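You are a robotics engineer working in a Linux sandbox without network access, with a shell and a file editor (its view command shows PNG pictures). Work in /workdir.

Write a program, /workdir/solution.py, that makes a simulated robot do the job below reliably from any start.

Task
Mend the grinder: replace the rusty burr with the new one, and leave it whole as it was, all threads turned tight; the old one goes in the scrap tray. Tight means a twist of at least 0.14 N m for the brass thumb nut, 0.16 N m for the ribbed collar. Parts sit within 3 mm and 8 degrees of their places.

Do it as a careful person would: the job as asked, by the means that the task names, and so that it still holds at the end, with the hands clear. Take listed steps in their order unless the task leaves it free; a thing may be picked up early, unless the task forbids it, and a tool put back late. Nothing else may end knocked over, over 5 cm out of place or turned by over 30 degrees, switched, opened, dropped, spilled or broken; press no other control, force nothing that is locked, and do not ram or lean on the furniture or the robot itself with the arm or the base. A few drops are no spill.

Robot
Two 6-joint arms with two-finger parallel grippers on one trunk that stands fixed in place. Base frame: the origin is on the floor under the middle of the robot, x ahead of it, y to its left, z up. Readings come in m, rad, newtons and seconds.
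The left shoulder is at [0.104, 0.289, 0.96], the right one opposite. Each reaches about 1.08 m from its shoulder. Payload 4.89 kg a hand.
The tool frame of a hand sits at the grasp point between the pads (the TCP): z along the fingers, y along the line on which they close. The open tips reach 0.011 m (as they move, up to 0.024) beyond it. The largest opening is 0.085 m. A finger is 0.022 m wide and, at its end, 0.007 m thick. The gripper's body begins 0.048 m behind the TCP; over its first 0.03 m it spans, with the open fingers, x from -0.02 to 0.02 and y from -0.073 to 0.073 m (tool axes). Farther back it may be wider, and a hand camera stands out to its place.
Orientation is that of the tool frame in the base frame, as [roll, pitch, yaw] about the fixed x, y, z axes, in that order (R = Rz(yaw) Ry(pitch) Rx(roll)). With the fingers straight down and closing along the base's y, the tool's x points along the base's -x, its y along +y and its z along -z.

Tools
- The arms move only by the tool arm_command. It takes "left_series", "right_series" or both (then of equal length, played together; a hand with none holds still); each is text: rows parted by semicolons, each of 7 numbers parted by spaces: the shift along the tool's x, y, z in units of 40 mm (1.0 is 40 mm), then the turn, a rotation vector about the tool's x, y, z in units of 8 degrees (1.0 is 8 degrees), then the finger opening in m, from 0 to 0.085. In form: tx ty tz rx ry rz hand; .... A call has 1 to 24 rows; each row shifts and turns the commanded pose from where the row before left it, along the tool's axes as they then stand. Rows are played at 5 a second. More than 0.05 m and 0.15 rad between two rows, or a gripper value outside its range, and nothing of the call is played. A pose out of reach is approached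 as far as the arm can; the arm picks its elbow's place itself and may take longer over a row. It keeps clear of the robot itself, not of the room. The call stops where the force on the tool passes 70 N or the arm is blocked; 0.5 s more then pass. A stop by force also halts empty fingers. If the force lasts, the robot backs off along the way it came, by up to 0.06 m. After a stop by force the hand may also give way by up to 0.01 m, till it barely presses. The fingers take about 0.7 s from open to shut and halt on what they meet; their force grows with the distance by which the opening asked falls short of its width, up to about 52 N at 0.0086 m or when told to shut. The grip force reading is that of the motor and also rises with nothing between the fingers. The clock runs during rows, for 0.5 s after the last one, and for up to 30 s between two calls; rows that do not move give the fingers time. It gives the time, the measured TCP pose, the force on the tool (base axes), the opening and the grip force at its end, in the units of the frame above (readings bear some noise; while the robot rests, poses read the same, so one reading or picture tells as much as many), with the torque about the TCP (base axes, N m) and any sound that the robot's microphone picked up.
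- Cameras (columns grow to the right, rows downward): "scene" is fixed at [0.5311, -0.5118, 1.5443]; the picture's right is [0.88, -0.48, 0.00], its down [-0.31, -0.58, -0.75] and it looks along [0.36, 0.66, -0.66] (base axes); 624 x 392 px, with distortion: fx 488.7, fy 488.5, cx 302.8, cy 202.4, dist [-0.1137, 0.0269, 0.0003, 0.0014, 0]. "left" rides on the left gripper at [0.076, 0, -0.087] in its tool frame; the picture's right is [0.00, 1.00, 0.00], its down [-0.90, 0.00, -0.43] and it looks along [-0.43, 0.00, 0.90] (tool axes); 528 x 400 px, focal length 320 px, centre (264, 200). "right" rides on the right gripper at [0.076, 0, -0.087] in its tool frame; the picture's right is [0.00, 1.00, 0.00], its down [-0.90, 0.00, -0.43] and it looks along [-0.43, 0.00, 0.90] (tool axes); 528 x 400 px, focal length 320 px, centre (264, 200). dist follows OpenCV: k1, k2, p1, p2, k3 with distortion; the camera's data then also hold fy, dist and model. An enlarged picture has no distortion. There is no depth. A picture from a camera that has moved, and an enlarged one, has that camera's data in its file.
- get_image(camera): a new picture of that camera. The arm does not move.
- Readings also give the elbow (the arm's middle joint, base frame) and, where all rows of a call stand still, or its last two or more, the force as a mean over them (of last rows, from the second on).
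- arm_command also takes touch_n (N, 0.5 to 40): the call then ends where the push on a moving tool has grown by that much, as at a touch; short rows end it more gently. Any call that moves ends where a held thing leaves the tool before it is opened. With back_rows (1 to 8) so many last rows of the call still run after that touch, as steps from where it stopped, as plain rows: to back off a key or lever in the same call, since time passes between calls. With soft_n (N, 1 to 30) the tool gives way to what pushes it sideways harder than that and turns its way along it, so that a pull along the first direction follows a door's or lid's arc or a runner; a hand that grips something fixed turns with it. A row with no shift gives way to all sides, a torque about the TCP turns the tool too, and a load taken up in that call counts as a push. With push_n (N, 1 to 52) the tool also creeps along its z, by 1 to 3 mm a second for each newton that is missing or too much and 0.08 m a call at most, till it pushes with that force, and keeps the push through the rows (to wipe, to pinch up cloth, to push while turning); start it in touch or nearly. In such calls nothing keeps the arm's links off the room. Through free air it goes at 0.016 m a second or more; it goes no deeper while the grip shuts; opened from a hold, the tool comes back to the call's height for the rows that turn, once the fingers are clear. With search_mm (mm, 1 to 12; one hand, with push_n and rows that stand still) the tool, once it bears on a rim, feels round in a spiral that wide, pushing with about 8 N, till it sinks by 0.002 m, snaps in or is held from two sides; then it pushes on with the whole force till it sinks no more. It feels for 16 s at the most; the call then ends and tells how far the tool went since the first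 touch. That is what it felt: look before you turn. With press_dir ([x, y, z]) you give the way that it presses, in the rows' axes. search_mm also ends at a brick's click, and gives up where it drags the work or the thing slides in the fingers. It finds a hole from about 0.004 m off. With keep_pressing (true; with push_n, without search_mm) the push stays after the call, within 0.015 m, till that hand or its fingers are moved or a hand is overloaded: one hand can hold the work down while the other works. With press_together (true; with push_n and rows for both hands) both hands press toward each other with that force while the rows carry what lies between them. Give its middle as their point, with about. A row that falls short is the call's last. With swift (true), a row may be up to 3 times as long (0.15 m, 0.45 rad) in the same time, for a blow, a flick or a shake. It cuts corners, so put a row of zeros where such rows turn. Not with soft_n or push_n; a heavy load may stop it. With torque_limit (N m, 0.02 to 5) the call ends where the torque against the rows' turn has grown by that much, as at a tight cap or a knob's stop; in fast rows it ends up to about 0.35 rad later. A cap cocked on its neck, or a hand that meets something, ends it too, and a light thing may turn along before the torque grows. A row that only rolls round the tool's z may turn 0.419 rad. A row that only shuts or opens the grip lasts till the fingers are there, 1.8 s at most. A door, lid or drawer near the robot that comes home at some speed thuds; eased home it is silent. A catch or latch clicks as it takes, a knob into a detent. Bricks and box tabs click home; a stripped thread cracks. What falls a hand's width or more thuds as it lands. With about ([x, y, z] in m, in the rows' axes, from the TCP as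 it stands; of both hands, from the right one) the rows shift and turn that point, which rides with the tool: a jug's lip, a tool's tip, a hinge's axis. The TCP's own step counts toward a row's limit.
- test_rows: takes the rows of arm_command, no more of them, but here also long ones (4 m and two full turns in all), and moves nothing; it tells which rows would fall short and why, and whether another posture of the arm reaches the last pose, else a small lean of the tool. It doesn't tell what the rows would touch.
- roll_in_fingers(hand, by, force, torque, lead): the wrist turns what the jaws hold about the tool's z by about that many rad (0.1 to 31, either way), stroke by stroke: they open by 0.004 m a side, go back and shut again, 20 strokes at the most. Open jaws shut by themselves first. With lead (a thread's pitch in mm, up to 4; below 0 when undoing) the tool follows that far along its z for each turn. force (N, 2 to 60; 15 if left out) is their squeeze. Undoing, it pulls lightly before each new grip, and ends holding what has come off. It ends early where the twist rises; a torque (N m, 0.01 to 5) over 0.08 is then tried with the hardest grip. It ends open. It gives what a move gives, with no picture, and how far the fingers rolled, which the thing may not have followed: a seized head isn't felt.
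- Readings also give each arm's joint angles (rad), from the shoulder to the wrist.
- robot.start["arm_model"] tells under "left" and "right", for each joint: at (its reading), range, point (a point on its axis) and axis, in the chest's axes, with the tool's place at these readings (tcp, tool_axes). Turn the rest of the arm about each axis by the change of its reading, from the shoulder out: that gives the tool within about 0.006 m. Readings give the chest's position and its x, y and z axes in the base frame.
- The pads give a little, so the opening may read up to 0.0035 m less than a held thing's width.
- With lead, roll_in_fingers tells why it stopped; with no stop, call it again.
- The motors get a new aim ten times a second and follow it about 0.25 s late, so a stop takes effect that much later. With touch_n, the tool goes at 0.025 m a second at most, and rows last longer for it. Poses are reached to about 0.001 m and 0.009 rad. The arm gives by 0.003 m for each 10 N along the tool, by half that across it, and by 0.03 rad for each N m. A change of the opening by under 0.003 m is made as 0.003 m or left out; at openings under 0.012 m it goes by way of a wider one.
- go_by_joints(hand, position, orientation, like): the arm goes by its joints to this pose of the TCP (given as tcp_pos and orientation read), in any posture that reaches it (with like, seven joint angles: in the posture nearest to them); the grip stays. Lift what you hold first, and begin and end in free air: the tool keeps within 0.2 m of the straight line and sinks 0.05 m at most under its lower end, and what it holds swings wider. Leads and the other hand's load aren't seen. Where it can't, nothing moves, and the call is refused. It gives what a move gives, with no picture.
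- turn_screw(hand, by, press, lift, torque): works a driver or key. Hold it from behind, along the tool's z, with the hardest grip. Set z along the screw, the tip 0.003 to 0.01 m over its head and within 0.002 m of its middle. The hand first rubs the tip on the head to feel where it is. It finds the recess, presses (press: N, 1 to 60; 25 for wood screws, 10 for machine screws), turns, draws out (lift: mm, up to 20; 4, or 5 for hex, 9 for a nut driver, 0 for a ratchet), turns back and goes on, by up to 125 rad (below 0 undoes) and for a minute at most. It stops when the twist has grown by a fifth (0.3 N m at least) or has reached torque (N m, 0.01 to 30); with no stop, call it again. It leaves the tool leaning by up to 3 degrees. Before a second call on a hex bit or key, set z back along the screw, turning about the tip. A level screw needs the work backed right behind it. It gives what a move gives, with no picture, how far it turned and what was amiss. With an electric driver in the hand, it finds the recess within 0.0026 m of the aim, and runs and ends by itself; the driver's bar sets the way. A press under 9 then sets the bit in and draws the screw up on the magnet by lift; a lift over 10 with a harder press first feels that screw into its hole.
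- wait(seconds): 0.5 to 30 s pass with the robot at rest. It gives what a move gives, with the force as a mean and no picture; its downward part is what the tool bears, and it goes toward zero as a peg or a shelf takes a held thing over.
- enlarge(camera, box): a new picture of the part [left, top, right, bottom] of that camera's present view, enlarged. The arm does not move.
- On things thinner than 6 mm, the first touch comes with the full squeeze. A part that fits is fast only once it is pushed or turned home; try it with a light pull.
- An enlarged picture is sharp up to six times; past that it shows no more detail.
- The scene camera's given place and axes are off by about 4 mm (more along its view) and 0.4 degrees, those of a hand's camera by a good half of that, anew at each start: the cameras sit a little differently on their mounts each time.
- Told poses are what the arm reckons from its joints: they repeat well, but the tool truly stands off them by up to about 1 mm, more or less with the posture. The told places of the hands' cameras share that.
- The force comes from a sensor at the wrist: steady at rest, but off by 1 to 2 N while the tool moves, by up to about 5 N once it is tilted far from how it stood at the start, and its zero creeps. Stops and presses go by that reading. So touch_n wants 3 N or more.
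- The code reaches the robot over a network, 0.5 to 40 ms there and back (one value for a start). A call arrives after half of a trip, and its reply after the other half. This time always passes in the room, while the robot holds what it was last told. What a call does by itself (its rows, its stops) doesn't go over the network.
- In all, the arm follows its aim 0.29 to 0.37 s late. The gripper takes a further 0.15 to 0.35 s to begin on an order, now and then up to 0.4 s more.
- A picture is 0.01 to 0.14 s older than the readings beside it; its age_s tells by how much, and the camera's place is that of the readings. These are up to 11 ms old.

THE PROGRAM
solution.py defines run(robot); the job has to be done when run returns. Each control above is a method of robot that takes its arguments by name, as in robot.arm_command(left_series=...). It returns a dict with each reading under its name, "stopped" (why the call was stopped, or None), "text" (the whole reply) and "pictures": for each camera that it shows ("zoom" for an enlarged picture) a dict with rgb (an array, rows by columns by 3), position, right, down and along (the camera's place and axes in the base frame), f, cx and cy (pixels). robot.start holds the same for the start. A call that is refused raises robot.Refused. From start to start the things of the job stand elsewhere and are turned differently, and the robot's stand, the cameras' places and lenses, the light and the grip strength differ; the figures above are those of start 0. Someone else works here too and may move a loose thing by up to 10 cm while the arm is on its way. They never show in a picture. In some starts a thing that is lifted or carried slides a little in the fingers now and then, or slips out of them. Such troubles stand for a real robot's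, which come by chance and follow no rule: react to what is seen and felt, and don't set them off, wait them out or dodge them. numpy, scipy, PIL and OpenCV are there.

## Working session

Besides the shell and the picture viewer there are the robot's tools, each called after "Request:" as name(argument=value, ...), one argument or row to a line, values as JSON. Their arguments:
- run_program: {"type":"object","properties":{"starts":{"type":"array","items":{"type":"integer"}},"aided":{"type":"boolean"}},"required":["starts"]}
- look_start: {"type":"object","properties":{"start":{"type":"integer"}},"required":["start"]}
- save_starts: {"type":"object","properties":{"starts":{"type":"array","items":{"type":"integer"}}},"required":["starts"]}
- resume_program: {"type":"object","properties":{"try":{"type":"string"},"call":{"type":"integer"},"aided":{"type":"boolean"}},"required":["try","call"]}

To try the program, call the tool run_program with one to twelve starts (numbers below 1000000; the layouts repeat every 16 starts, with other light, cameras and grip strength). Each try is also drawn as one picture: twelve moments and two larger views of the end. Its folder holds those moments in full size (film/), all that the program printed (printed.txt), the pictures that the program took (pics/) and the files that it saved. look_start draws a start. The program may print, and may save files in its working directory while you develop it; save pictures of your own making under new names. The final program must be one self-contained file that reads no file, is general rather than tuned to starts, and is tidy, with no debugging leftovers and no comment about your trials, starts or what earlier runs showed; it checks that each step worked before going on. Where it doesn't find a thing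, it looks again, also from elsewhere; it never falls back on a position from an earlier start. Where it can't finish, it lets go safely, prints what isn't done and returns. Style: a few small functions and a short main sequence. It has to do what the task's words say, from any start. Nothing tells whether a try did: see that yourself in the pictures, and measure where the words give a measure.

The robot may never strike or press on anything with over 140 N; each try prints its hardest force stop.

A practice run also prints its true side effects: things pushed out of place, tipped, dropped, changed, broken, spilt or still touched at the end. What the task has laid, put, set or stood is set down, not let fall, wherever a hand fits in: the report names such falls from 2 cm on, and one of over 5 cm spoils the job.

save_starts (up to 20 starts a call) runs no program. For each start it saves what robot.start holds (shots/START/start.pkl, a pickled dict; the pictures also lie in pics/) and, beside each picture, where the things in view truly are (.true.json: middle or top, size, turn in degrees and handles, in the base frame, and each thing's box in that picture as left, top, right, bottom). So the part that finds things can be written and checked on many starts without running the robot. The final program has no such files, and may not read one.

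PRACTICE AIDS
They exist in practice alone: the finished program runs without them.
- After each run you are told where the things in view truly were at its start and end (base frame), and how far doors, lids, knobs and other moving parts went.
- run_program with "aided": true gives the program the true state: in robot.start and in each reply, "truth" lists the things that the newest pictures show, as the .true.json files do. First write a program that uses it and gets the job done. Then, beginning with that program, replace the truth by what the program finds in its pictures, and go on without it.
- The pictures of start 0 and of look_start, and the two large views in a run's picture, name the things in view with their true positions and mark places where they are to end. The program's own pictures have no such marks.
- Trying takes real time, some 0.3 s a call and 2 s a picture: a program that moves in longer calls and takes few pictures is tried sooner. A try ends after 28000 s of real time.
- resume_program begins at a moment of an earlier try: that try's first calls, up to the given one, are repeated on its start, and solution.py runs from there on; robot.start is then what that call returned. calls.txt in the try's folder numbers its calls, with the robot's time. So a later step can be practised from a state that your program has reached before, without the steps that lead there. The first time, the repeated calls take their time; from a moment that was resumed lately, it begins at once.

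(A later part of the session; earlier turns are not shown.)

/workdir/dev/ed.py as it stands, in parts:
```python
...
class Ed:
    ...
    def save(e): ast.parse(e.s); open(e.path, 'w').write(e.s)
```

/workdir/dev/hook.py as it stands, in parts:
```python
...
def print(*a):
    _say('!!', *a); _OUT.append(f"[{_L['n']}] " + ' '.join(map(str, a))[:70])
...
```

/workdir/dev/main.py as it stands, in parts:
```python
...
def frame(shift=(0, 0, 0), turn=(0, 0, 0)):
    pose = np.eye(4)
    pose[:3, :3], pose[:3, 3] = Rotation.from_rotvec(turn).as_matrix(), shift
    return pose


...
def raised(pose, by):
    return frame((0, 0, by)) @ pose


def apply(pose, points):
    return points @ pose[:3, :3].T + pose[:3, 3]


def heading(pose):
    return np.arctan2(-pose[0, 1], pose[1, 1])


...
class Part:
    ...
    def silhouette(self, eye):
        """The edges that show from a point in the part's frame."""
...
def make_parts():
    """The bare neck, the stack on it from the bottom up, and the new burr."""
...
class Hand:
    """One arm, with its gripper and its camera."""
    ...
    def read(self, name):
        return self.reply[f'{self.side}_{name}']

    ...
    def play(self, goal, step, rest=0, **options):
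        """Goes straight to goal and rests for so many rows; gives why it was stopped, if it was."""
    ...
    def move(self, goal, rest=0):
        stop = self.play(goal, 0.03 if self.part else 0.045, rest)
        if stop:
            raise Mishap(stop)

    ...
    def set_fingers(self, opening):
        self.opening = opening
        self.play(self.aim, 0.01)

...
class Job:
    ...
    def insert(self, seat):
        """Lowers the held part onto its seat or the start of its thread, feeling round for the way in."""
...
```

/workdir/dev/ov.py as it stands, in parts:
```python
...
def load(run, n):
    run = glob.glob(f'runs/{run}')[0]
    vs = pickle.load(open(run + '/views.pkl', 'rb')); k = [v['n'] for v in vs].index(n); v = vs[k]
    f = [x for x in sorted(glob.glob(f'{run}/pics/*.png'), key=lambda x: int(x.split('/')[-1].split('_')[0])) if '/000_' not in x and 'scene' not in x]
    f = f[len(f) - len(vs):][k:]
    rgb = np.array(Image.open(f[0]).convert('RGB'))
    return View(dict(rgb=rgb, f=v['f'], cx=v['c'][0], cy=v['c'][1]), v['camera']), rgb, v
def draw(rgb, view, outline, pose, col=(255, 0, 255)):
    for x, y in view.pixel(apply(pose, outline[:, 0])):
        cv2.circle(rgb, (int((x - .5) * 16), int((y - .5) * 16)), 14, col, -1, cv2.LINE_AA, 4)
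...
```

View /workdir/runs/033_start0/film.png

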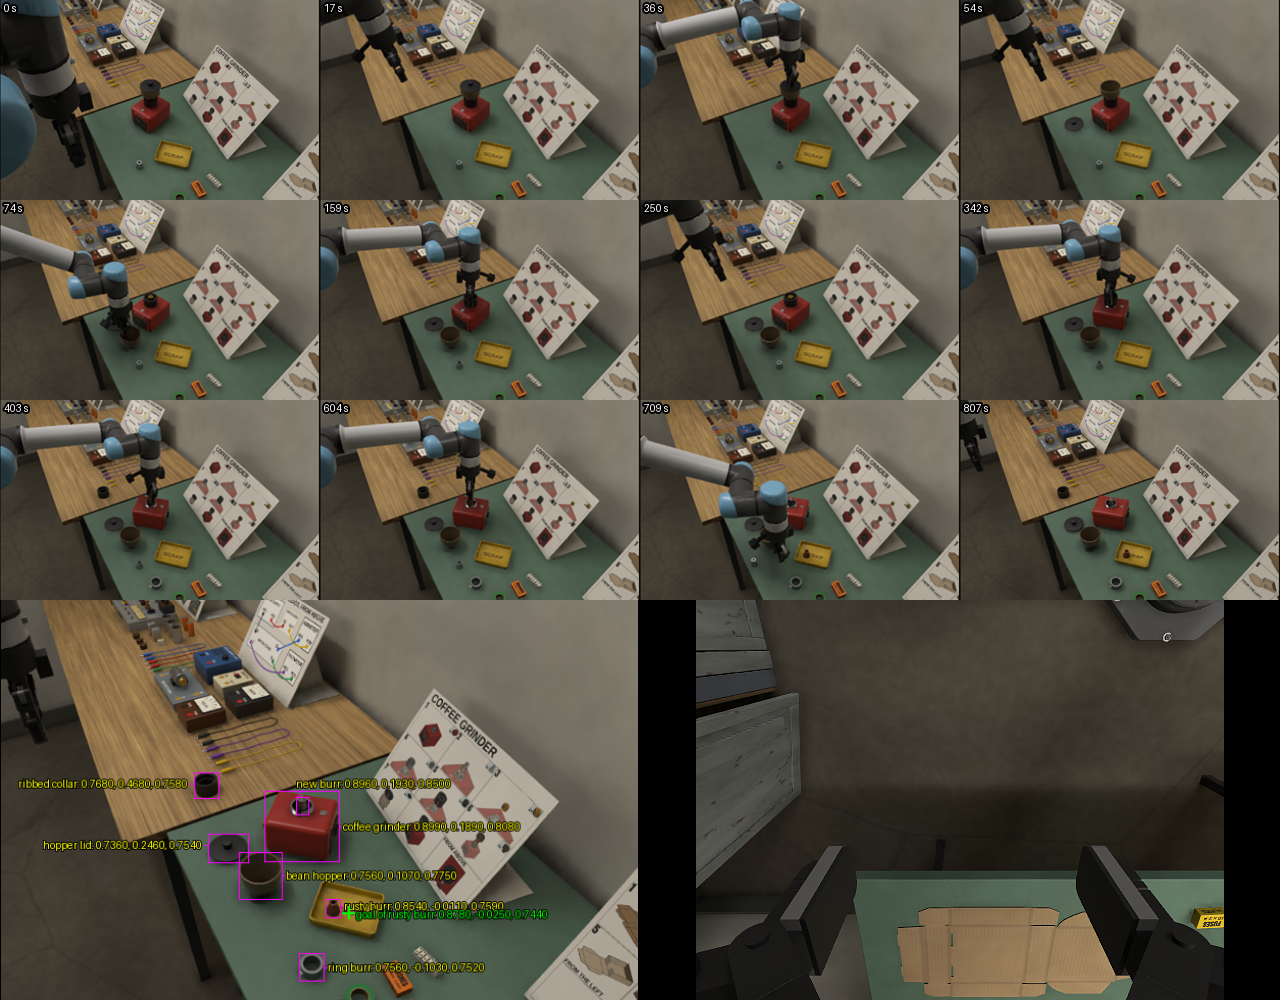

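```bash
cd /workdir; for s in 2 5 7; do echo "#### $s"; awk '/INJECTED|in the way/{n=26} n>0{print; n--}' runs/033_start$s/log.txt | cut -c1-190 | head -64; done
```

```text
#### 2
[96 235s] INJECTED DROP ring burr [0.8412, -0.2357, 0.8036]
[96 235s] !! the ring burr slipped out of the fingers
[96 235s] RECOVER holding None [0.8412, -0.2357, 0.8036] ff 30.2
[100 239s]     no ring burr [ 842.35 -235.86  789.82] share 0.39
[102 241s]     no ring burr [ 842.35 -235.86  789.82] share 0.39
[105 244s]     searching 0 ring burr ([0.842, -0.236, 0.752], [0.74, 0.765], 'tilt', 0, 'yaw', -130.0)
[106 244s]     no ring burr [ 841.43 -342.28  765.  ] share 0.43
[107 244s]     sighted ring burr [ 841.13 -238.87  766.6 ] share 0.99
[111 249s] located ring burr [ 842.88 -236.39  765.67] sl 0.2 share 0.85 vs expected [  0.54  -0.53 -24.15] err [ 0.88 -0.39  0.67] yaw -130.4 true -130.0 tilt 0  G -94.0
[111 249s] ===== put_aside thumb nut
[116 256s] located thumb nut [803.2    3.93 880.15] sl 0.3 share 0.94 vs expected [ 0.17 -0.2   1.15] err [ 0.2  -0.07  1.15] yaw -94.0 true -94.0 tilt 0 SEATED G -94.0
[119 334s]   roll -31 rolled -15.184 z 0.8955 F [0.0, 0.4, 0.6] 
[120 399s]   roll -31 rolled -12.566 z 0.8979 F [0.5, 0.8, 0.3] 
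[121 463s]   roll -31 rolled -12.566 z 0.9046 F [0.2, 0.7, -0.5] it has come off its thread and is still held
[123 465s]   took thumb nut tilt 1 op 0.0204 ff 37.9
[128 473s]   hold thumb nut in tool [-0.   -0.   11.93] changed [0.   0.   2.72] turn 0.0 share 0.90 op 0.0204 ff 38.1
[130 476s]   lower gap 0.0 F [0.1, 0.2, 1.2]
[134 480s] located thumb nut [713.54 -86.39 754.82] sl 0.3 share 1.00 vs expected [ 0.18 -0.53  0.77] err [ 0.54 -0.39  0.82] yaw -59.5 true -59.0 tilt 0  G -94.0
[134 480s] ===== scrap rusty burr
[138 485s] located rusty burr [802.63   4.26 865.88] sl 0.4 share 0.85 vs expected [-0.57  0.33  0.88] err [-0.37  0.26  0.88] yaw 175.4 true -94.0 tilt 0 SEATED G -94.0
[142 493s]   took rusty burr tilt 0 op 0.0177 ff 38.4
[148 500s]   hold rusty burr in tool [-0.77  0.   10.62] changed [ 0.   -0.    0.38] turn 0.0 share 0.77 op 0.0177 ff 38.3
[150 503s]   lower gap 0.6 F [0.3, 1.1, 0.9]
[154 507s] located rusty burr [ 938.97 -200.59  774.84] sl 0.2 share 1.00 vs expected [ 0.57 -0.16  0.24] err [-0.03  0.41  0.84] yaw -179.5 true -89.0 tilt 0  G -94.0
[154 507s] ===== mount new burr
[158 510s] located new burr [956.43 -78.92 770.53] sl 0.1 share 1.00 vs expected [-0.13 -0.29 -0.1 ] err [-0.57  0.08  0.53] yaw -159.0 true 21.0 tilt 0  G -94.0
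[164 521s] INJECTED DROP new burr [0.8165, 0.0121, 0.9565]
[164 521s] !! the new burr slipped out of the fingers
[164 521s] RECOVER holding None [0.8165, 0.0121, 0.9565] ff 30.7
[168 525s]     no new burr [820.24  14.27 943.92] share 0.40
[170 526s]     no new burr [820.24  14.27 943.92] share 0.42
[172 529s]     searching 0 new burr ([0.859, 0.006, 0.847], [0.826, 0.867], 'tilt', 101, 'yaw', 104.0)
[191 538s]     tumbled 0.1 new burr [707.51  56.35 881.11] tilt 109 axis -171 share 0.44
[193 542s]     not tumbled new burr [693.53  54.18 876.12]
[195 544s]     not tumbled new burr [693.53  54.18 876.12]
[209 562s]     tumbled 0.1 new burr [ 943.87 -205.6   755.17] tilt 1 axis 47 share 0.71
[212 569s]     no new burr [ 944.   -205.46  770.17] share 1.00
[214 570s]     no new burr [ 944.   -205.46  770.17] share 1.00
[219 578s]     searching 1 new burr ([0.859, 0.006, 0.847], [0.826, 0.867], 'tilt', 101, 'yaw', 104.0)
[220 578s]     no new burr [ 939.43 -204.54  770.  ] share 0.98
[222 578s]     no new burr [ 929.03 -220.54  770.  ] share 0.98
[225 580s]     no new burr [851.43  39.46 865.88] share 0.44
[236 586s]     tumbled 0.1 new burr [858.61   5.03 849.84] tilt 101 axis -5 share 0.70
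[238 590s]     tumbled 0.015 new burr [859.16   6.01 847.89] tilt 101 axis -5 share 0.75
[238 590s] located new burr [873.82   4.8  844.96] sl 101.2 share 0.75 vs expected [ 53.58  -9.47 -98.96] err [0.16 0.01 0.89] yaw -4.6 true 104.0 tilt 101  G -94.0
[240 593s] !! no hold on the new burr is within reach
[240 593s] RECOVER holding None [0.5341, -0.047, 1.1266] ff 0.2
[244 599s]     tumbled 0.015 new burr [859.36   6.07 847.83] tilt 101 axis -5 share 0.74
[244 599s] located new burr [874.02   4.89 844.9 ] sl 101.3 share 0.74 vs expected [ 0.2   0.09 -0.06] err [0.36 0.07 0.83] yaw -4.5 true 104.0 tilt 101  G -93.8
[246 602s] !! no hold on the new burr is within reach
[246 602s] RECOVER holding None [0.5339, -0.0466, 1.1268] ff 0.1
[250 607s]     tumbled 0.015 new burr [859.19   6.37 847.66] tilt 101 axis -5 share 0.75
#### 5
[36 44s] !! something is in the way of the lid
[36 44s] RECOVER holding lid [0.7266, 0.0152, 0.7784] ff 37.7
[43 55s]   hold lid in tool [-0.26  0.   22.93] changed [ 0.   -0.   12.35] turn 0.0 share 0.50 op 0.0224 ff 37.5
[45 58s]   lower gap -3.3 F [-0.4, -0.8, 2.3]
[49 62s] located lid [696.98 236.52 747.58] sl 2.3 share 0.85 vs expected [-0.18  2.13  2.36] err [  1.98   0.52 -20.42] yaw -154.6 true -151.0 tilt 0  G -90.0
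[49 62s] ===== put_aside hopper
[54 69s] located hopper [817.35 124.91 933.57] sl 0.2 share 1.00 vs expected [ 0.03  0.11 -0.43] err [ 0.35  0.91 -0.43] yaw -119.8 true -120.0 tilt 0 SEATED G -119.8
[58 76s]   took hopper tilt 0 op 0.0041 ff 34.6
[61 81s]   SOUND ['heard: thud']
[62 82s]   SOUND ['heard: thud']
[62 82s] INJECTED DROP hopper [0.6937, 0.0375, 0.8892]
[62 82s] !! the hopper slipped out of the fingers
[62 82s] RECOVER holding None [0.6937, 0.0375, 0.8892] ff 30.4
[66 88s]     no hopper [726.49  14.57 890.25] share 0.09
[68 90s]     no hopper [726.49  14.57 890.25] share 0.12
[70 92s]     searching 0 hopper ([0.599, 0.263, 0.035], [-0.029, 0.1], 'tilt', 63, 'yaw', -166.0)
[86 100s]     tumbled 0.1 hopper [713.13 209.35 883.67] tilt 61 axis 90 share 0.59
[88 103s]     not tumbled hopper [713.27 239.94 900.68]
[90 106s]     not tumbled hopper [713.27 239.94 900.68]
[92 108s]     tumbled 0.1 hopper [697.54 200.97 899.55] tilt 61 axis 90 share 0.34
[94 112s]     not tumbled hopper [697.63 231.55 916.57]
[96 114s]     not tumbled hopper [697.63 231.55 916.57]
[98 116s]     tumbled 0.1 hopper [568.45 129.23 801.93] tilt 69 axis -0 share 0.32
[101 120s]     not tumbled hopper [601.2  129.21 814.3 ]
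[103 122s]     not tumbled hopper [601.2  129.21 814.3 ]
[118 137s]     tumbled 0.1 hopper [944.51 170.19 781.64] tilt 88 axis -82 share 0.48
[121 142s]     not tumbled hopper [949.52 135.56 782.66]
[123 144s]     tumbled 0.015 hopper [962.44 129.38 793.53] tilt 50 axis -5 share 0.51
[123 144s] located hopper [989.15 127.18 816.05] sl 50.0 share 0.51 vs expected [262.66 112.6  -74.2 ] err [ 363.44 -133.62  758.53] yaw -2.9 true -166.0 tilt 63  G -119.8
[126 149s] !! no hold on the hopper is within reach
[126 149s] RECOVER holding None [0.5472, 0.075, 1.1266] ff 0.0
[131 157s]     not tumbled hopper [989.15 127.18 816.05]
[133 159s]     not tumbled hopper [989.15 127.18 816.05]
[136 164s]     searching 0 hopper ([0.599, 0.263, 0.035], [-0.029, 0.1], 'tilt', 63, 'yaw', -166.0)
[153 172s]     tumbled 0.1 hopper [945.61 141.03 877.57] tilt 93 axis 103 share 0.57
[155 176s]     not tumbled hopper [937.47 175.03 875.93]
#### 7
[33 43s] INJECTED DROP lid [0.6776, 0.1746, 0.7993]
[33 43s] !! the lid slipped out of the fingers
[33 43s] RECOVER holding None [0.6776, 0.1746, 0.7993] ff 41.9
[37 48s]     no lid [677.84 174.7  773.43] share 0.35
[39 49s]     no lid [677.84 174.7  773.43] share 0.42
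[42 53s]     searching 0 lid ([0.678, 0.175, 0.754], [0.74, 0.768], 'tilt', 0, 'yaw', -76.0)
[43 53s]     sighted lid [676.57 173.73 749.61] share 0.97
[48 58s] located lid [678.14 174.46 749.05] sl 0.3 share 0.78 vs expected [  0.3   -0.25 -24.38] err [  0.14  -0.54 -18.95] yaw -78.5 true -76.0 tilt 0  G -112.8
[48 58s] ===== put_aside hopper
[53 64s] located hopper [827.86 253.52 934.09] sl 0.2 share 0.99 vs expected [ 0.02 -0.12  0.09] err [-0.14 -0.48  0.09] yaw -112.8 true -112.0 tilt 0 SEATED G -112.8
[57 72s]   took hopper tilt 0 op 0.0044 ff 48.3
[62 78s]   hold hopper in tool [ -0.72 -40.     0.11] changed [ 0.    0.   -0.36] turn 0.0 share 0.71 op 0.0044 ff 48.6
[64 81s]   lower gap 0.2 F [0.1, 0.1, 0.5]
[68 85s] located hopper [677.16 314.15 810.22] sl 0.2 share 1.00 vs expected [-0.98 -0.2   0.03] err [ 0.16 -0.85  0.22] yaw -147.1 true -149.0 tilt 0  G -112.8
[68 85s] ===== put_aside collar
[73 92s] located collar [827.41 253.67 877.01] sl 0.1 share 0.94 vs expected [-0.45  0.15  0.61] err [-0.59 -0.33  1.01] yaw -113.2 true -112.0 tilt 0 SEATED G -113.2
[76 171s]   roll -31 rolled -15.359 z 0.8783 F [-0.1, -0.2, -0.5] 
[77 207s]   roll -31 rolled -6.283 z 0.8857 F [0.3, 0.0, -0.5] it has come off its thread and is still held
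[79 210s]   took collar tilt 1 op 0.058 ff 50.8
[84 218s]   hold collar in tool [-0.  0. -4.] changed [ 0.   -0.    3.76] turn 0.0 share 0.88 op 0.058 ff 51.2
[86 221s]   lower gap 0.2 F [0.8, -0.2, 1.1]
[90 226s] located collar [787.4  123.74 778.24] sl 0.3 share 0.92 vs expected [-0.7  -0.26  1.  ] err [-0.6  -0.26  1.24] yaw -44.3 true -43.0 tilt 0  G -113.2
[90 226s] ===== put_aside ring burr
[95 233s] located ring burr [828.   253.58 860.14] sl 0.3 share 0.80 vs expected [ 0.59 -0.09  0.14] err [-0.   -0.42  0.14] yaw -112.7 true -112.0 tilt 0 SEATED G -112.8
[99 243s]   took ring burr tilt 0 op 0.0408 ff 51.2
[104 249s]   hold ring burr in tool [-0.36 -0.   13.76] changed [ 0.   -0.    0.35] turn 0.0 share 0.92 op 0.0408 ff 50.7
[125 482s] INJECTED DROP thumb nut [0.8627, 0.4684, 0.9402]
[125 482s] !! the thumb nut slipped out of the fingers
[125 482s] RECOVER holding None [0.8627, 0.4684, 0.9402] ff 41.2
[129 486s]     no thumb nut [862.72 468.42 928.27] share 0.36
[131 488s]     no thumb nut [862.72 468.42 928.27] share 0.34
[133 491s]     searching 0 thumb nut ([0.863, 0.453, 0.747], [0.74, 0.754], 'tilt', 0, 'yaw', -59.0)
[135 491s]     sighted thumb nut [862.2  451.77 753.1 ] share 0.76
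[139 496s] located thumb nut [862.97 453.39 754.03] sl 0.4 share 0.91 vs expected [   0.26  -15.03 -174.24] err [-0.03  0.39  0.03] yaw -65.2 true -59.0 tilt 0  G -112.8
[139 496s] ===== scrap rusty burr
[144 503s] located rusty burr [827.77 253.35 865.29] sl 0.4 share 0.94 vs expected [ 0.17 -0.29  0.29] err [-0.23 -0.65  0.29] yaw 157.4 true -112.0 tilt 0 SEATED G -112.8
[148 512s]   took rusty burr tilt 0 op 0.0177 ff 51.6
[154 520s]   hold rusty burr in tool [ 0.35 -0.   11.41] changed [ 0.   -0.    0.83] turn 0.0 share 0.73 op 0.0177 ff 51.5
[156 522s]   lower gap -0.5 F [0.3, 0.0, 1.5]
[160 526s] located rusty burr [719.48  -4.74 773.62] sl 0.3 share 1.00 vs expected [ 0.24 -0.21  0.16] err [-0.52  0.26 -0.38] yaw 133.3 true -137.0 tilt 0  G -112.8
[160 526s] ===== mount new burr
[164 530s] located new burr [629.96 -72.98 770.32] sl 0.0 share 1.00 vs expected [ 0.21 -0.21 -0.28] err [-0.04  0.02  0.32] yaw 138.7 true 139.0 tilt 0  G -112.8
[167 536s] !! the fingers did not close on the new burr
[167 536s] RECOVER holding None [0.6303, -0.0737, 0.7814] ff 40.7
[171 540s]     no new burr [629.96 -72.98 770.32] share 0.21
[173 542s]     no new burr [629.96 -72.98 770.32] share 0.20
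[176 546s]     searching 0 new burr ([0.607, -0.021, 0.755], [0.74, 0.77], 'tilt', 0, 'yaw', 141.0)
[177 546s]     sighted new burr [606.44 -21.46 772.16] share 0.93
[179 546s]     no new burr [721.37  -7.45 770.  ] share 0.96
[182 550s] located new burr [606.85 -20.83 770.81] sl 0.0 share 1.00 vs expected [-23.12  52.15   0.49] err [-0.15  0.17  0.81] yaw 141.3 true 141.0 tilt 0  G -112.8
[185 556s]   took new burr tilt 0 op 0.0177 ff 51.2
[187 560s] INJECTED DROP new burr [0.607, -0.021, 0.9275]
[187 560s] !! the new burr slipped out of the fingers
[187 560s] RECOVER holding None [0.607, -0.021, 0.9275] ff 40.2
[191 563s]     no new burr [606.96 -21.   915.41] share 0.42
[193 565s]     no new burr [606.96 -21.   915.41] share 0.43
[195 568s]     searching 0 new burr ([0.651, -0.046, 0.752], [0.733, 0.77], 'tilt', 101, 'yaw', 17.0)
[197 568s]     no new burr [720.57  -6.65 770.  ] share 0.96
[202 570s]     no new burr [896.57 238.95 865.29] share 0.42
[210 573s]     tumbled 0.1 new burr [721.92  -8.84 752.8 ] tilt 107 axis -41 share 0.50
[213 578s]     not tumbled new burr [732.77 -18.23 748.42]
[215 580s]     not tumbled new burr [732.77 -18.23 748.42]
[218 584s]     tumbled 0.1 new burr [720.58  -7.51 755.04] tilt 0 axis -60 share 0.72
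[221 589s]     no new burr [720.6   -7.54 770.04] share 0.98
```

```bash
cd /workdir; sed -n '/\[221 589s/,$p' runs/033_start7/log.txt | cut -c1-190 | head -50; head -12 runs/033_start5/log.txt | cut -c1-190; python3 - <<'E'
import sys; sys.path.insert(0, 'dev')
from main import *
from ov import load, draw
from PIL import Image
parts = {p.name: p for p in make_parts()}; ims = []
for run, n in (('033_start0', 81), ('033_start0', 90), ('033_start0', 95), ('033_start2', 172), ('033_start2', 191), ('033_start2', 238), ('033_start5', 34), ('033_start5', 123), ('033_start7', 195)):
    try: view, rgb, v = load(run, n)
    except Exception as e: print(run, n, e); continue
    rgb = rgb.copy()
    if v.get('tumbled') and v['tumbled'][3] is not None:
        name, g, sp, pose = v['tumbled']; draw(rgb, view, parts[name].silhouette(apply(inv(pose), view.camera[:3, 3])), pose)
    ims.append(cv2.resize(rgb, (528, 400)))
while len(ims) % 3: ims.append(0 * ims[0])
Image.fromarray(np.vstack([np.hstack(ims[k:k + 3]) for k in range(0, len(ims), 3)])).save('dev/o.png')
E
```

```text
[221 589s]     no new burr [720.6   -7.54 770.04] share 0.98
[223 591s]     no new burr [720.6   -7.54 770.04] share 0.99
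[228 598s]     tumbled 0.1 new burr [ 658.2  -133.45  770.13] tilt 109 axis -176 share 0.54
[231 603s]     tumbled 0.015 new burr [ 653.34 -142.37  776.81] tilt 105 axis -176 share 0.53
[231 603s] located new burr [ 638.89 -143.34  772.9 ] sl 105.1 share 0.53 vs expected [  31.93 -122.34 -142.5 ] err [  2.34 -96.37  24.81] yaw -176.5 true 17.0 tilt 101  G -112.8
[234 608s] !! there is no room for the new burr
[234 608s] RECOVER holding None [0.5578, 0.2025, 1.1273] ff 0.1
[239 615s]     tumbled 0.015 new burr [ 651.36 -126.1   778.45] tilt 106 axis -176 share 0.41
[239 615s] located new burr [ 636.97 -127.06  774.35] sl 105.9 share 0.41 vs expected [-1.93 16.28  1.44] err [  0.36 -80.1   26.45] yaw -176.4 true 17.0 tilt 101  G -113.0
[242 620s] !! there is no room for the new burr
[242 620s] RECOVER holding None [0.558, 0.2026, 1.1272] ff 0.0
[247 626s]     not tumbled new burr [ 636.97 -127.06  774.35]
[249 629s]     not tumbled new burr [ 636.97 -127.06  774.35]
[252 633s]     searching 0 new burr ([0.651, -0.046, 0.752], [0.733, 0.77], 'tilt', 101, 'yaw', 17.0)
[253 633s]     no new burr [721.37  -6.65 770.  ] share 0.96
[267 638s]     tumbled 0.1 new burr [ 655.28 -121.35  774.78] tilt 112 axis -176 share 0.57
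[270 644s]     not tumbled new burr [ 641.46 -122.36  769.05]
[272 646s]     tumbled 0.015 new burr [ 644.94 -131.83  777.38] tilt 84 axis -91 share 0.48
[272 646s] located new burr [ 644.67 -146.74  779.  ] sl 83.8 share 0.48 vs expected [  7.71 -19.68   4.65] err [ -6.06 -85.83  25.38] yaw -91.0 true 17.0 tilt 101  G -113.0
[279 660s] !! the fingers did not close on the new burr
[279 660s] RECOVER holding None [0.6449, -0.1508, 0.7937] ff 41.6
[283 665s]     not tumbled new burr [ 644.67 -146.74  779.  ]
[285 667s]     tumbled 0.015 new burr [ 655.89 -134.42  779.59] tilt 89 axis -86 share 0.55
[285 667s] located new burr [ 656.82 -149.39  779.77] sl 89.3 share 0.55 vs expected [12.15 -2.65  0.77] err [  4.89 -88.42  27.59] yaw -86.4 true 17.0 tilt 101  G -112.8
[288 672s] !! no hold on the new burr is within reach
[288 672s] RECOVER holding None [0.5578, 0.2026, 1.1271] ff 0.0
[293 679s]     not tumbled new burr [ 656.82 -149.39  779.77]
[295 682s]     tumbled 0.015 new burr [ 647.6  -135.45  776.67] tilt 90 axis -86 share 0.58
[295 682s] located new burr [ 648.61 -150.42  776.59] sl 90.3 share 0.58 vs expected [-8.22 -1.03 -3.18] err [ -3.4  -89.45  24.67] yaw -86.1 true 17.0 tilt 101  G -112.8
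[302 696s] !! the fingers did not close on the new burr
[302 696s] RECOVER holding None [0.6504, -0.1575, 0.7964] ff 41.7
[306 701s]     tumbled 0.015 new burr [ 656.84 -152.39  778.53] tilt 66 axis 4 share 0.52
[306 701s] located new burr [ 670.52 -151.47  784.6 ] sl 66.1 share 0.52 vs expected [21.92 -1.05  8.01] err [   5.84 -106.39   26.53] yaw 3.2 true 17.0 tilt 101  G -113.0
[313 715s] !! the fingers did not close on the new burr
[313 715s] RECOVER holding None [0.6743, -0.1523, 0.7994] ff 41.6
[317 719s]     tumbled 0.015 new burr [ 655.41 -133.21  774.1 ] tilt 95 axis 95 share 0.55
[317 719s] located new burr [ 654.24 -118.31  772.74] sl 95.2 share 0.55 vs expected [-16.29  33.15 -11.86] err [  4.41 -87.21  22.1 ] yaw 94.5 true 17.0 tilt 101  G -112.8
[317 719s] !! Stopped: giving up on the new burr. Not done: fit the new burr, fit the thumb nut, fit the ring burr, fit the collar, fit the hopper, fit the lid, check the scrap tray
[319 724s] end; cpu 29
[3 6s] calibrate left True [-1.41  1.41  0.38]
[6 8s]     sighted lid [820.52 125.13 932.73] share 0.90
[10 11s] located lid [817.47 124.95 935.12] sl 0.6 share 1.00 vs expected  err [  0.47   0.95 -19.88] yaw -90.0 true -120.0 tilt 0 SEATED G -90.0
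[15 15s]     sighted new burr [894.55 -15.87 767.53] share 0.87
[20 20s] located new burr [894.09 -14.54 769.56] sl 0.1 share 1.00 vs expected  err [ 0.09  0.46 -0.44] yaw -171.6 true 9.0 tilt 0  G -120.4
[20 20s] ===== put_aside lid
[25 27s] located lid [817.32 124.8  935.03] sl 0.6 share 1.00 vs expected [-0.15 -0.15 -0.08] err [  0.32   0.8  -19.97] yaw -120.6 true -120.0 tilt 0 SEATED G -120.6
[29 34s]   took lid tilt 0 op 0.0228 ff 38.1
[34 42s]   hold lid in tool [-0.26  0.   25.97] changed [-0.    0.   -3.04] turn 0.0 share 0.48 op 0.0224 ff 37.5
[36 44s]   lower gap 7.0 F [-0.2, -0.9, 1.3]
[36 44s] !! something is in the way of the lid
[36 44s] RECOVER holding lid [0.7266, 0.0152, 0.7784] ff 37.7
```

View /workdir/dev/o.png

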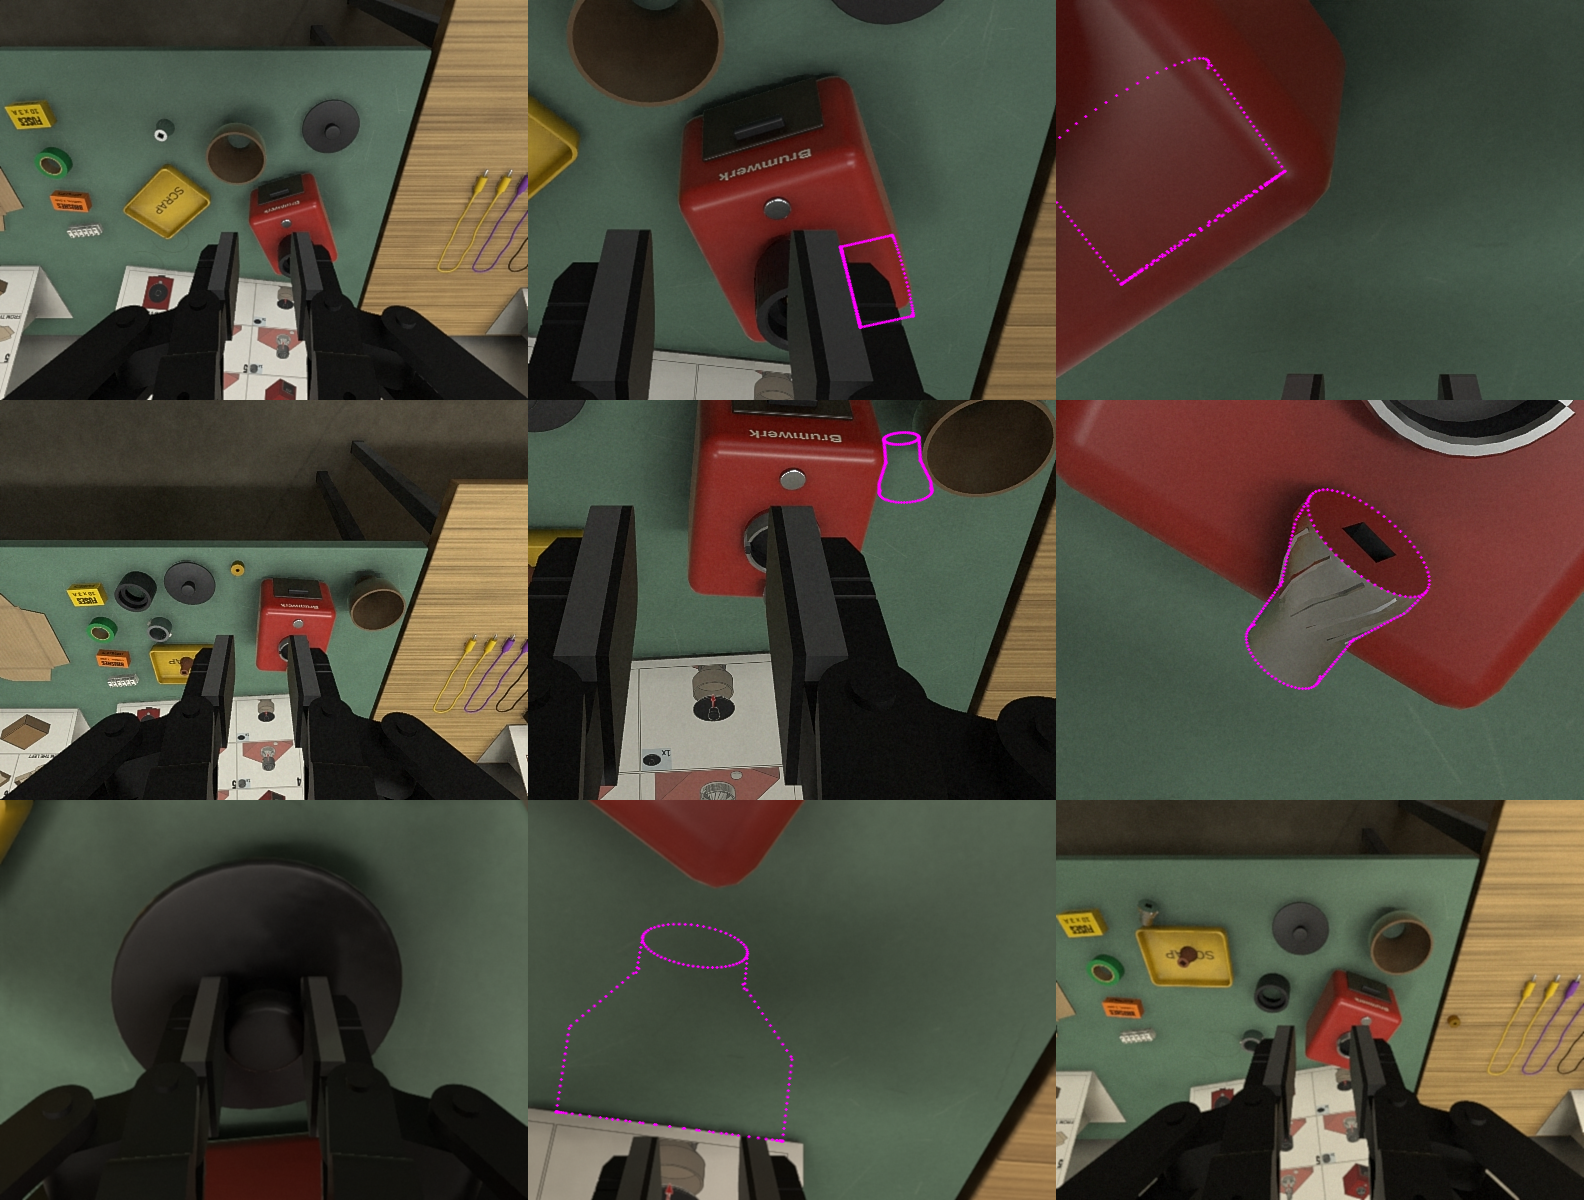

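```bash
cd /workdir; python3 - <<'E'
import pickle, glob
s = pickle.load(open(sorted(glob.glob('shots/*/start.pkl'))[0], 'rb'))
for j in s['arm_model']['left']['joints'] if isinstance(s['arm_model']['left'], dict) and 'joints' in s['arm_model']['left'] else [s['arm_model']['left']]: print(j)
E
sed -n '110,132p' runs/033_start0/calls.txt | cut -c1-200; python3 dev/ov.py dev/o.png 033_start0:65 033_start0:112 033_start0:119 033_start0:126
```

```text
{'at': [-0.32777, 0.048, 0.0, 1.52629, 1.57394, 1.57097, -0.3269], 'range': [[-2.96706, 2.96706], [-1.65806, 1.95477], [0.0, 0.0], [0.03491, 2.86234], [-1.15192, 4.76475], [-2.96706, 2.96706], [-3.05433, 3.05433]], 'point': [[0.06, 0.42, 0.0], [0.1044, 0.2893, 0.0], [0.1044, 0.2893, 0.0], [0.0815, 0.4199, 0.4245], [0.4527, 0.5461, 0.4232], [0.4936, 0.4259, 0.4232], [0.5882, 0.4581, 0.3232]], 'axis': [[0.0, 0.0, -1.0], [-0.3219, 0.9468, 0.0], [0.0, 0.0, 0.0], [-0.3219, 0.9468, 0.0], [0.3219, -0.9468, 0.0], [0.9468, 0.3219, -0.0003], [0.0003, 0.0, 1.0]], 'slides': [False, False, False, False, False, False, False], 'tcp': [0.5882, 0.4581, 0.1811], 'tool_axes': [[-1.0, -0.0008, 0.0003], [-0.0008, 1.0, 0.0], [-0.0003, 0.0, -1.0]]}
110 251.8 s enlarge
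111 254.6 s arm_command
112 254.6 s enlarge
113 256.4 s arm_command
114 259.1 s arm_command
115 273.7 s roll_in_fingers
116 275.0 s arm_command
117 275.9 s arm_command
118 277.6 s arm_command
119 277.6 s enlarge
120 279.4 s arm_command
121 282.1 s arm_command
122 297.3 s roll_in_fingers
123 298.6 s arm_command
124 299.5 s arm_command
125 301.4 s arm_command
126 301.4 s enlarge
127 303.2 s arm_command
128 305.9 s arm_command
129 342.1 s roll_in_fingers
130 343.0 s arm_command
131 345.3 s arm_command
132 346.4 s arm_command
```

View /workdir/dev/o.png

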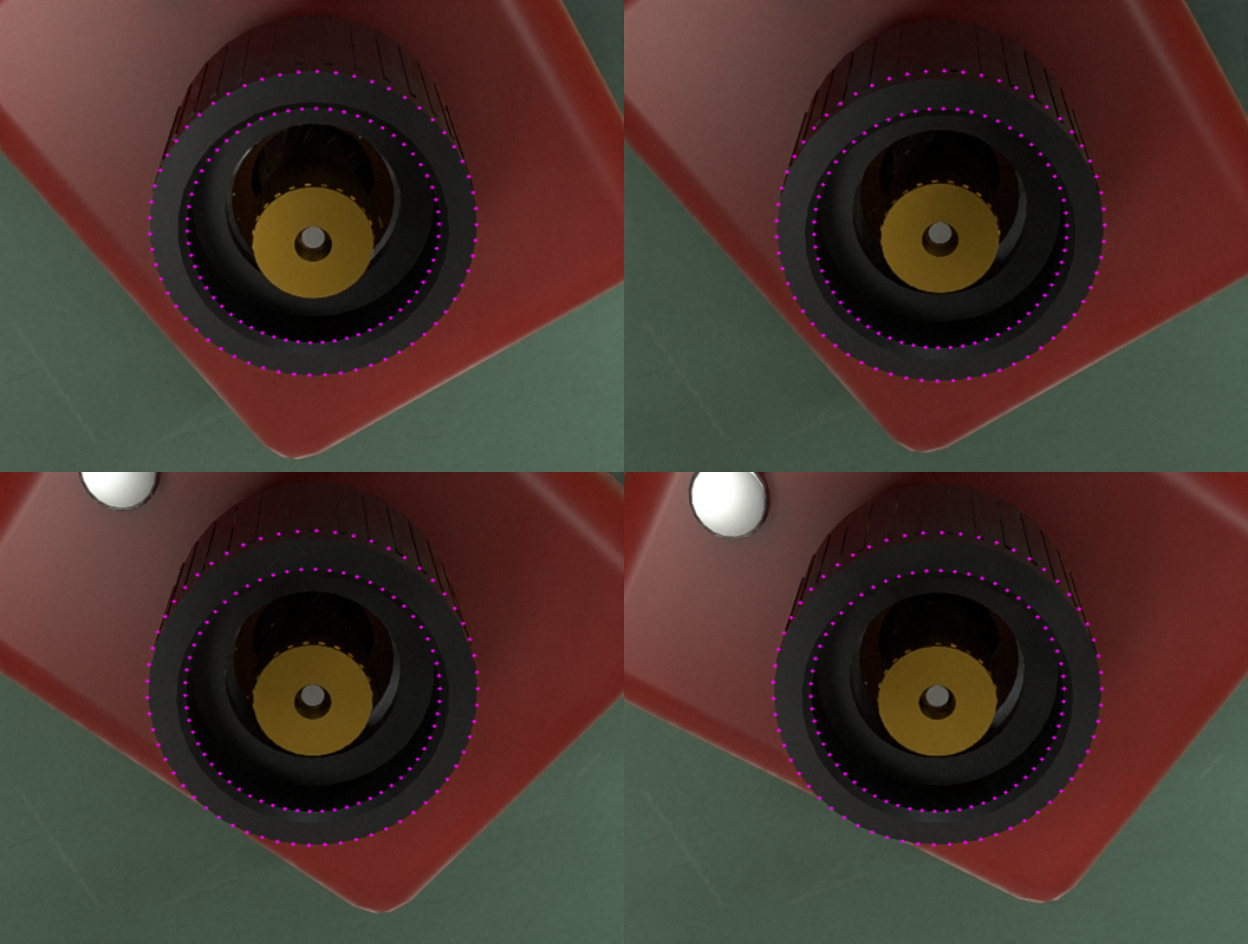

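```bash
cd /workdir; cat > dev/exp_jam.py <<'E'
def _run(robot):
    hand = Hand(robot, 'left'); hand.opening = 0.078
    def st(tag, stop=''): _OUT.append(f"\n{tag} z {hand.pose[2, 3]:.4f} F {hand.read('contact_force')} T {hand.read('wrist_torque')} op {hand.read('opening')} {stop[:80]}")
    hand.set_fingers(0); st('grip')
    a = hand.aim
    s = hand.play(raised(a, 0.02), 0.005, touch_n=12); st('lift', s)
    if s:
        hand.move(a); st('back')
        for k in range(4):
            s = hand.play(hand.aim @ frame(turn=(0, 0, 0.05)), 0.005); st('cw', s)
        for k in range(7):
            s = hand.play(raised(hand.aim, 0.0003) @ frame(turn=(0, 0, -0.05)), 0.005); st('ccw', s)
        s = hand.play(raised(a, 0.02), 0.005, touch_n=12); st('lift', s)
    _bi.print(''.join(_OUT)); _OUT.clear()
E
cat dev/main.py dev/hook.py dev/exp_jam.py > solution.py
```

```text
(no output)
```

Request:
resume_program(
  try="runs/033_start0",
  call=114,
  aided=true,
)

```text
start 0: the program ran to its end; ended at 280 s after 15 calls; force stops 0; side effects: cg collar is still touched; picture: runs/034_start0/film.png
truly, at the start (base frame, m): coffee grinder middle [0.891, 0.194, 0.808], turned -70.0 degrees; new burr middle [0.739, -0.005, 0.755], turned -120.0 degrees; bean hopper middle [0.896, 0.196, 0.899], turned -70.0 degrees; hopper lid middle [0.896, 0.196, 0.941], turned -70.0 degrees; ribbed collar middle [0.896, 0.196, 0.857], turned -70.0 degrees; scrap top [0.878, -0.025, 0.744], turned -46.0 degrees
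truly, at the end (base frame, m): coffee grinder middle [0.891, 0.194, 0.808], turned -70.0 degrees; new burr middle [0.739, -0.005, 0.755], turned -120.0 degrees; ring burr middle [0.896, 0.196, 0.847], turned -70.0 degrees; bean hopper middle [0.756, 0.107, 0.775], turned -35.0 degrees; hopper lid middle [0.736, 0.246, 0.754], turned -70.0 degrees; ribbed collar middle [0.896, 0.196, 0.882], turned 80.0 degrees; scrap top [0.878, -0.025, 0.744], turned -46.0 degrees; scrap tray middle [0.878, -0.025, 0.751], turned -46.0 degrees; grinder leaflet middle [1.179, 0.047, 0.873], turned -99.0 degrees; yellow plug middle [0.836, 0.515, 0.746], turned -90.0 degrees; yellow lead middle [0.969, 0.535, 0.742]; yellow plug middle [0.836, 0.555, 0.746], turned -90.0 degrees; orange carton middle [0.875, -0.195, 0.749], turned -96.0 degrees; white connector strip middle [0.945, -0.195, 0.748], turned -82.0 degrees; purple plug middle [0.836, 0.59, 0.746], turned -90.0 degrees; green tape roll middle [0.797, -0.195, 0.749], turned -90.0 degrees
truly, parts that move: spares box lid flap turns from 90 (shut) to 0 (open) degrees: 0 at the start, 0 to 0 on the way, 0 at the end; spares box left lid wing turns from 90 (shut) to 0 (open) degrees: 0 at the start, 0 to 0 on the way, 0 at the end; spares box lid turns from 90 (shut) to 0 (open) degrees: 0 at the start, 0 to 0 on the way, 0 at the end

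grip z 0.8781 F [0.0, 0.9, 0.0] T [-0.11, 0.0, 0.05] op 0.056 
lift z 0.8781 F [-3.3, 1.1, 0.2] T [-0.08, -0.04, 0.03] op 0.056 stopped in row 4 (left hand): the force on the tool changed by as much as was as
back z 0.8781 F [-2.2, -1.7, 0.3] T [-0.06, -0.01, 0.04] op 0.056 
cw z 0.8781 F [-2.2, -1.9, 0.1] T [-0.07, -0.01, 0.06] op 0.056 
cw z 0.8781 F [-2.2, -1.5, -0.4] T [-0.31, 0.07, 0.06] op 0.056 
cw z 0.8780 F [-2.4, -1.7, -0.1] T [-0.27, 0.04, 0.05] op 0.056 
cw z 0.8780 F [-1.0, 0.1, -0.4] T [-0.08, -0.08, 0.05] op 0.056 
ccw z 0.8781 F [-2.0, -1.7, 0.0] T [-0.08, -0.02, -0.02] op 0.056 
ccw z 0.8781 F [-1.8, -1.9, -0.1] T [-0.07, -0.06, -0.02] op 0.056 
ccw z 0.8781 F [-1.9, -1.8, 0.3] T [-0.09, -0.08, -0.02] op 0.056 
ccw z 0.8791 F [-1.2, -1.1, -0.7] T [-0.19, 0.03, 0.02] op 0.056 
ccw z 0.8800 F [-0.5, 0.6, -0.4] T [-0.12, -0.05, 0.01] op 0.056 
ccw z 0.8799 F [0.0, 0.6, -0.5] T [-0.09, 0.0, 0.02] op 0.056 
ccw z 0.8806 F [0.0, 1.0, -0.8] T [-0.13, 0.0, 0.0] op 0.056 
lift z 0.8981 F [-0.1, 0.7, -1.2] T [-0.09, 0.0, 0.0] op 0.056 
0 drops 0 slips
```

```bash
cd /workdir; cat > dev/exp_jam.py <<'E'
def _run(robot):
    hand = Hand(robot, 'left'); hand.opening = 0.078
    def st(tag, stop=''): _OUT.append(f"\n{tag} z {hand.pose[2, 3]:.4f} yaw {heading(hand.pose):.3f} F {hand.read('contact_force')} T {hand.read('wrist_torque')} {stop[:80]}")
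    hand.set_fingers(0); st('grip')
    for k in range(8):
        s = hand.play(hand.aim @ frame(turn=(0, 0, -0.05)), 0.005); st('ccw', s)
        if abs(hand.read('wrist_torque')[2]) > 0.5: break
    s = hand.play(raised(hand.aim, 0.02), 0.005, touch_n=12); st('lift', s)
    if s:
        hand.move(hand.aim @ frame(turn=(0, 0, 0.1))); st('cw')
        s = hand.play(raised(hand.aim, 0.02), 0.005, touch_n=12); st('lift', s)
    _bi.print(''.join(_OUT)); _OUT.clear()
E
cat dev/main.py dev/hook.py dev/exp_jam.py > solution.py
```

```text
(no output)
```

Request:
resume_program(
  try="runs/033_start0",
  call=114,
  aided=false,
)

```text
start 0: the program ran to its end; ended at 266 s after 5 calls; force stops 0; side effects: cg collar is still touched; picture: runs/035_start0/film.png
truly, at the start (base frame, m): coffee grinder middle [0.891, 0.194, 0.808], turned -70.0 degrees; new burr middle [0.739, -0.005, 0.755], turned -120.0 degrees; bean hopper middle [0.896, 0.196, 0.899], turned -70.0 degrees; hopper lid middle [0.896, 0.196, 0.941], turned -70.0 degrees; ribbed collar middle [0.896, 0.196, 0.857], turned -70.0 degrees; scrap top [0.878, -0.025, 0.744], turned -46.0 degrees
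truly, at the end (base frame, m): coffee grinder middle [0.891, 0.194, 0.808], turned -70.0 degrees; new burr middle [0.739, -0.005, 0.755], turned -120.0 degrees; ring burr middle [0.896, 0.196, 0.847], turned -70.0 degrees; bean hopper middle [0.756, 0.107, 0.775], turned -35.0 degrees; hopper lid middle [0.736, 0.246, 0.754], turned -70.0 degrees; brass thumb nut middle [0.896, 0.196, 0.872], turned -70.0 degrees; ribbed collar middle [0.896, 0.196, 0.862], turned 77.0 degrees; rusty burr middle [0.896, 0.196, 0.85], turned -70.0 degrees; scrap top [0.878, -0.025, 0.744], turned -46.0 degrees; scrap tray middle [0.878, -0.025, 0.751], turned -46.0 degrees; grinder leaflet middle [1.179, 0.047, 0.873], turned -99.0 degrees; yellow plug middle [0.836, 0.515, 0.746], turned -90.0 degrees; yellow lead middle [0.969, 0.535, 0.742]; yellow plug middle [0.836, 0.555, 0.746], turned -90.0 degrees; orange carton middle [0.875, -0.195, 0.749], turned -96.0 degrees; white connector strip middle [0.945, -0.195, 0.748], turned -82.0 degrees

grip z 0.8781 yaw -0.175 F [0.0, 0.9, 0.1] T [-0.11, -0.01, 0.04] 
ccw z 0.8781 yaw -0.144 F [-0.4, 1.8, -0.3] T [-0.16, -0.07, -0.58] 
lift z 0.8781 yaw -0.133 F [-1.3, 1.2, -0.2] T [-0.11, 0.03, 0.06] stopped in row 4 (left hand): the force on the tool changed by as much as was as
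cw z 0.8781 yaw -0.224 F [-0.2, 1.1, 0.1] T [-0.12, 0.0, 0.05] 
lift z 0.8781 yaw -0.224 F [-1.8, 1.2, 0.0] T [-0.1, 0.05, 0.05] stopped in row 4 (left hand): the force on the tool changed by as much as was as
0 drops 0 slips
```

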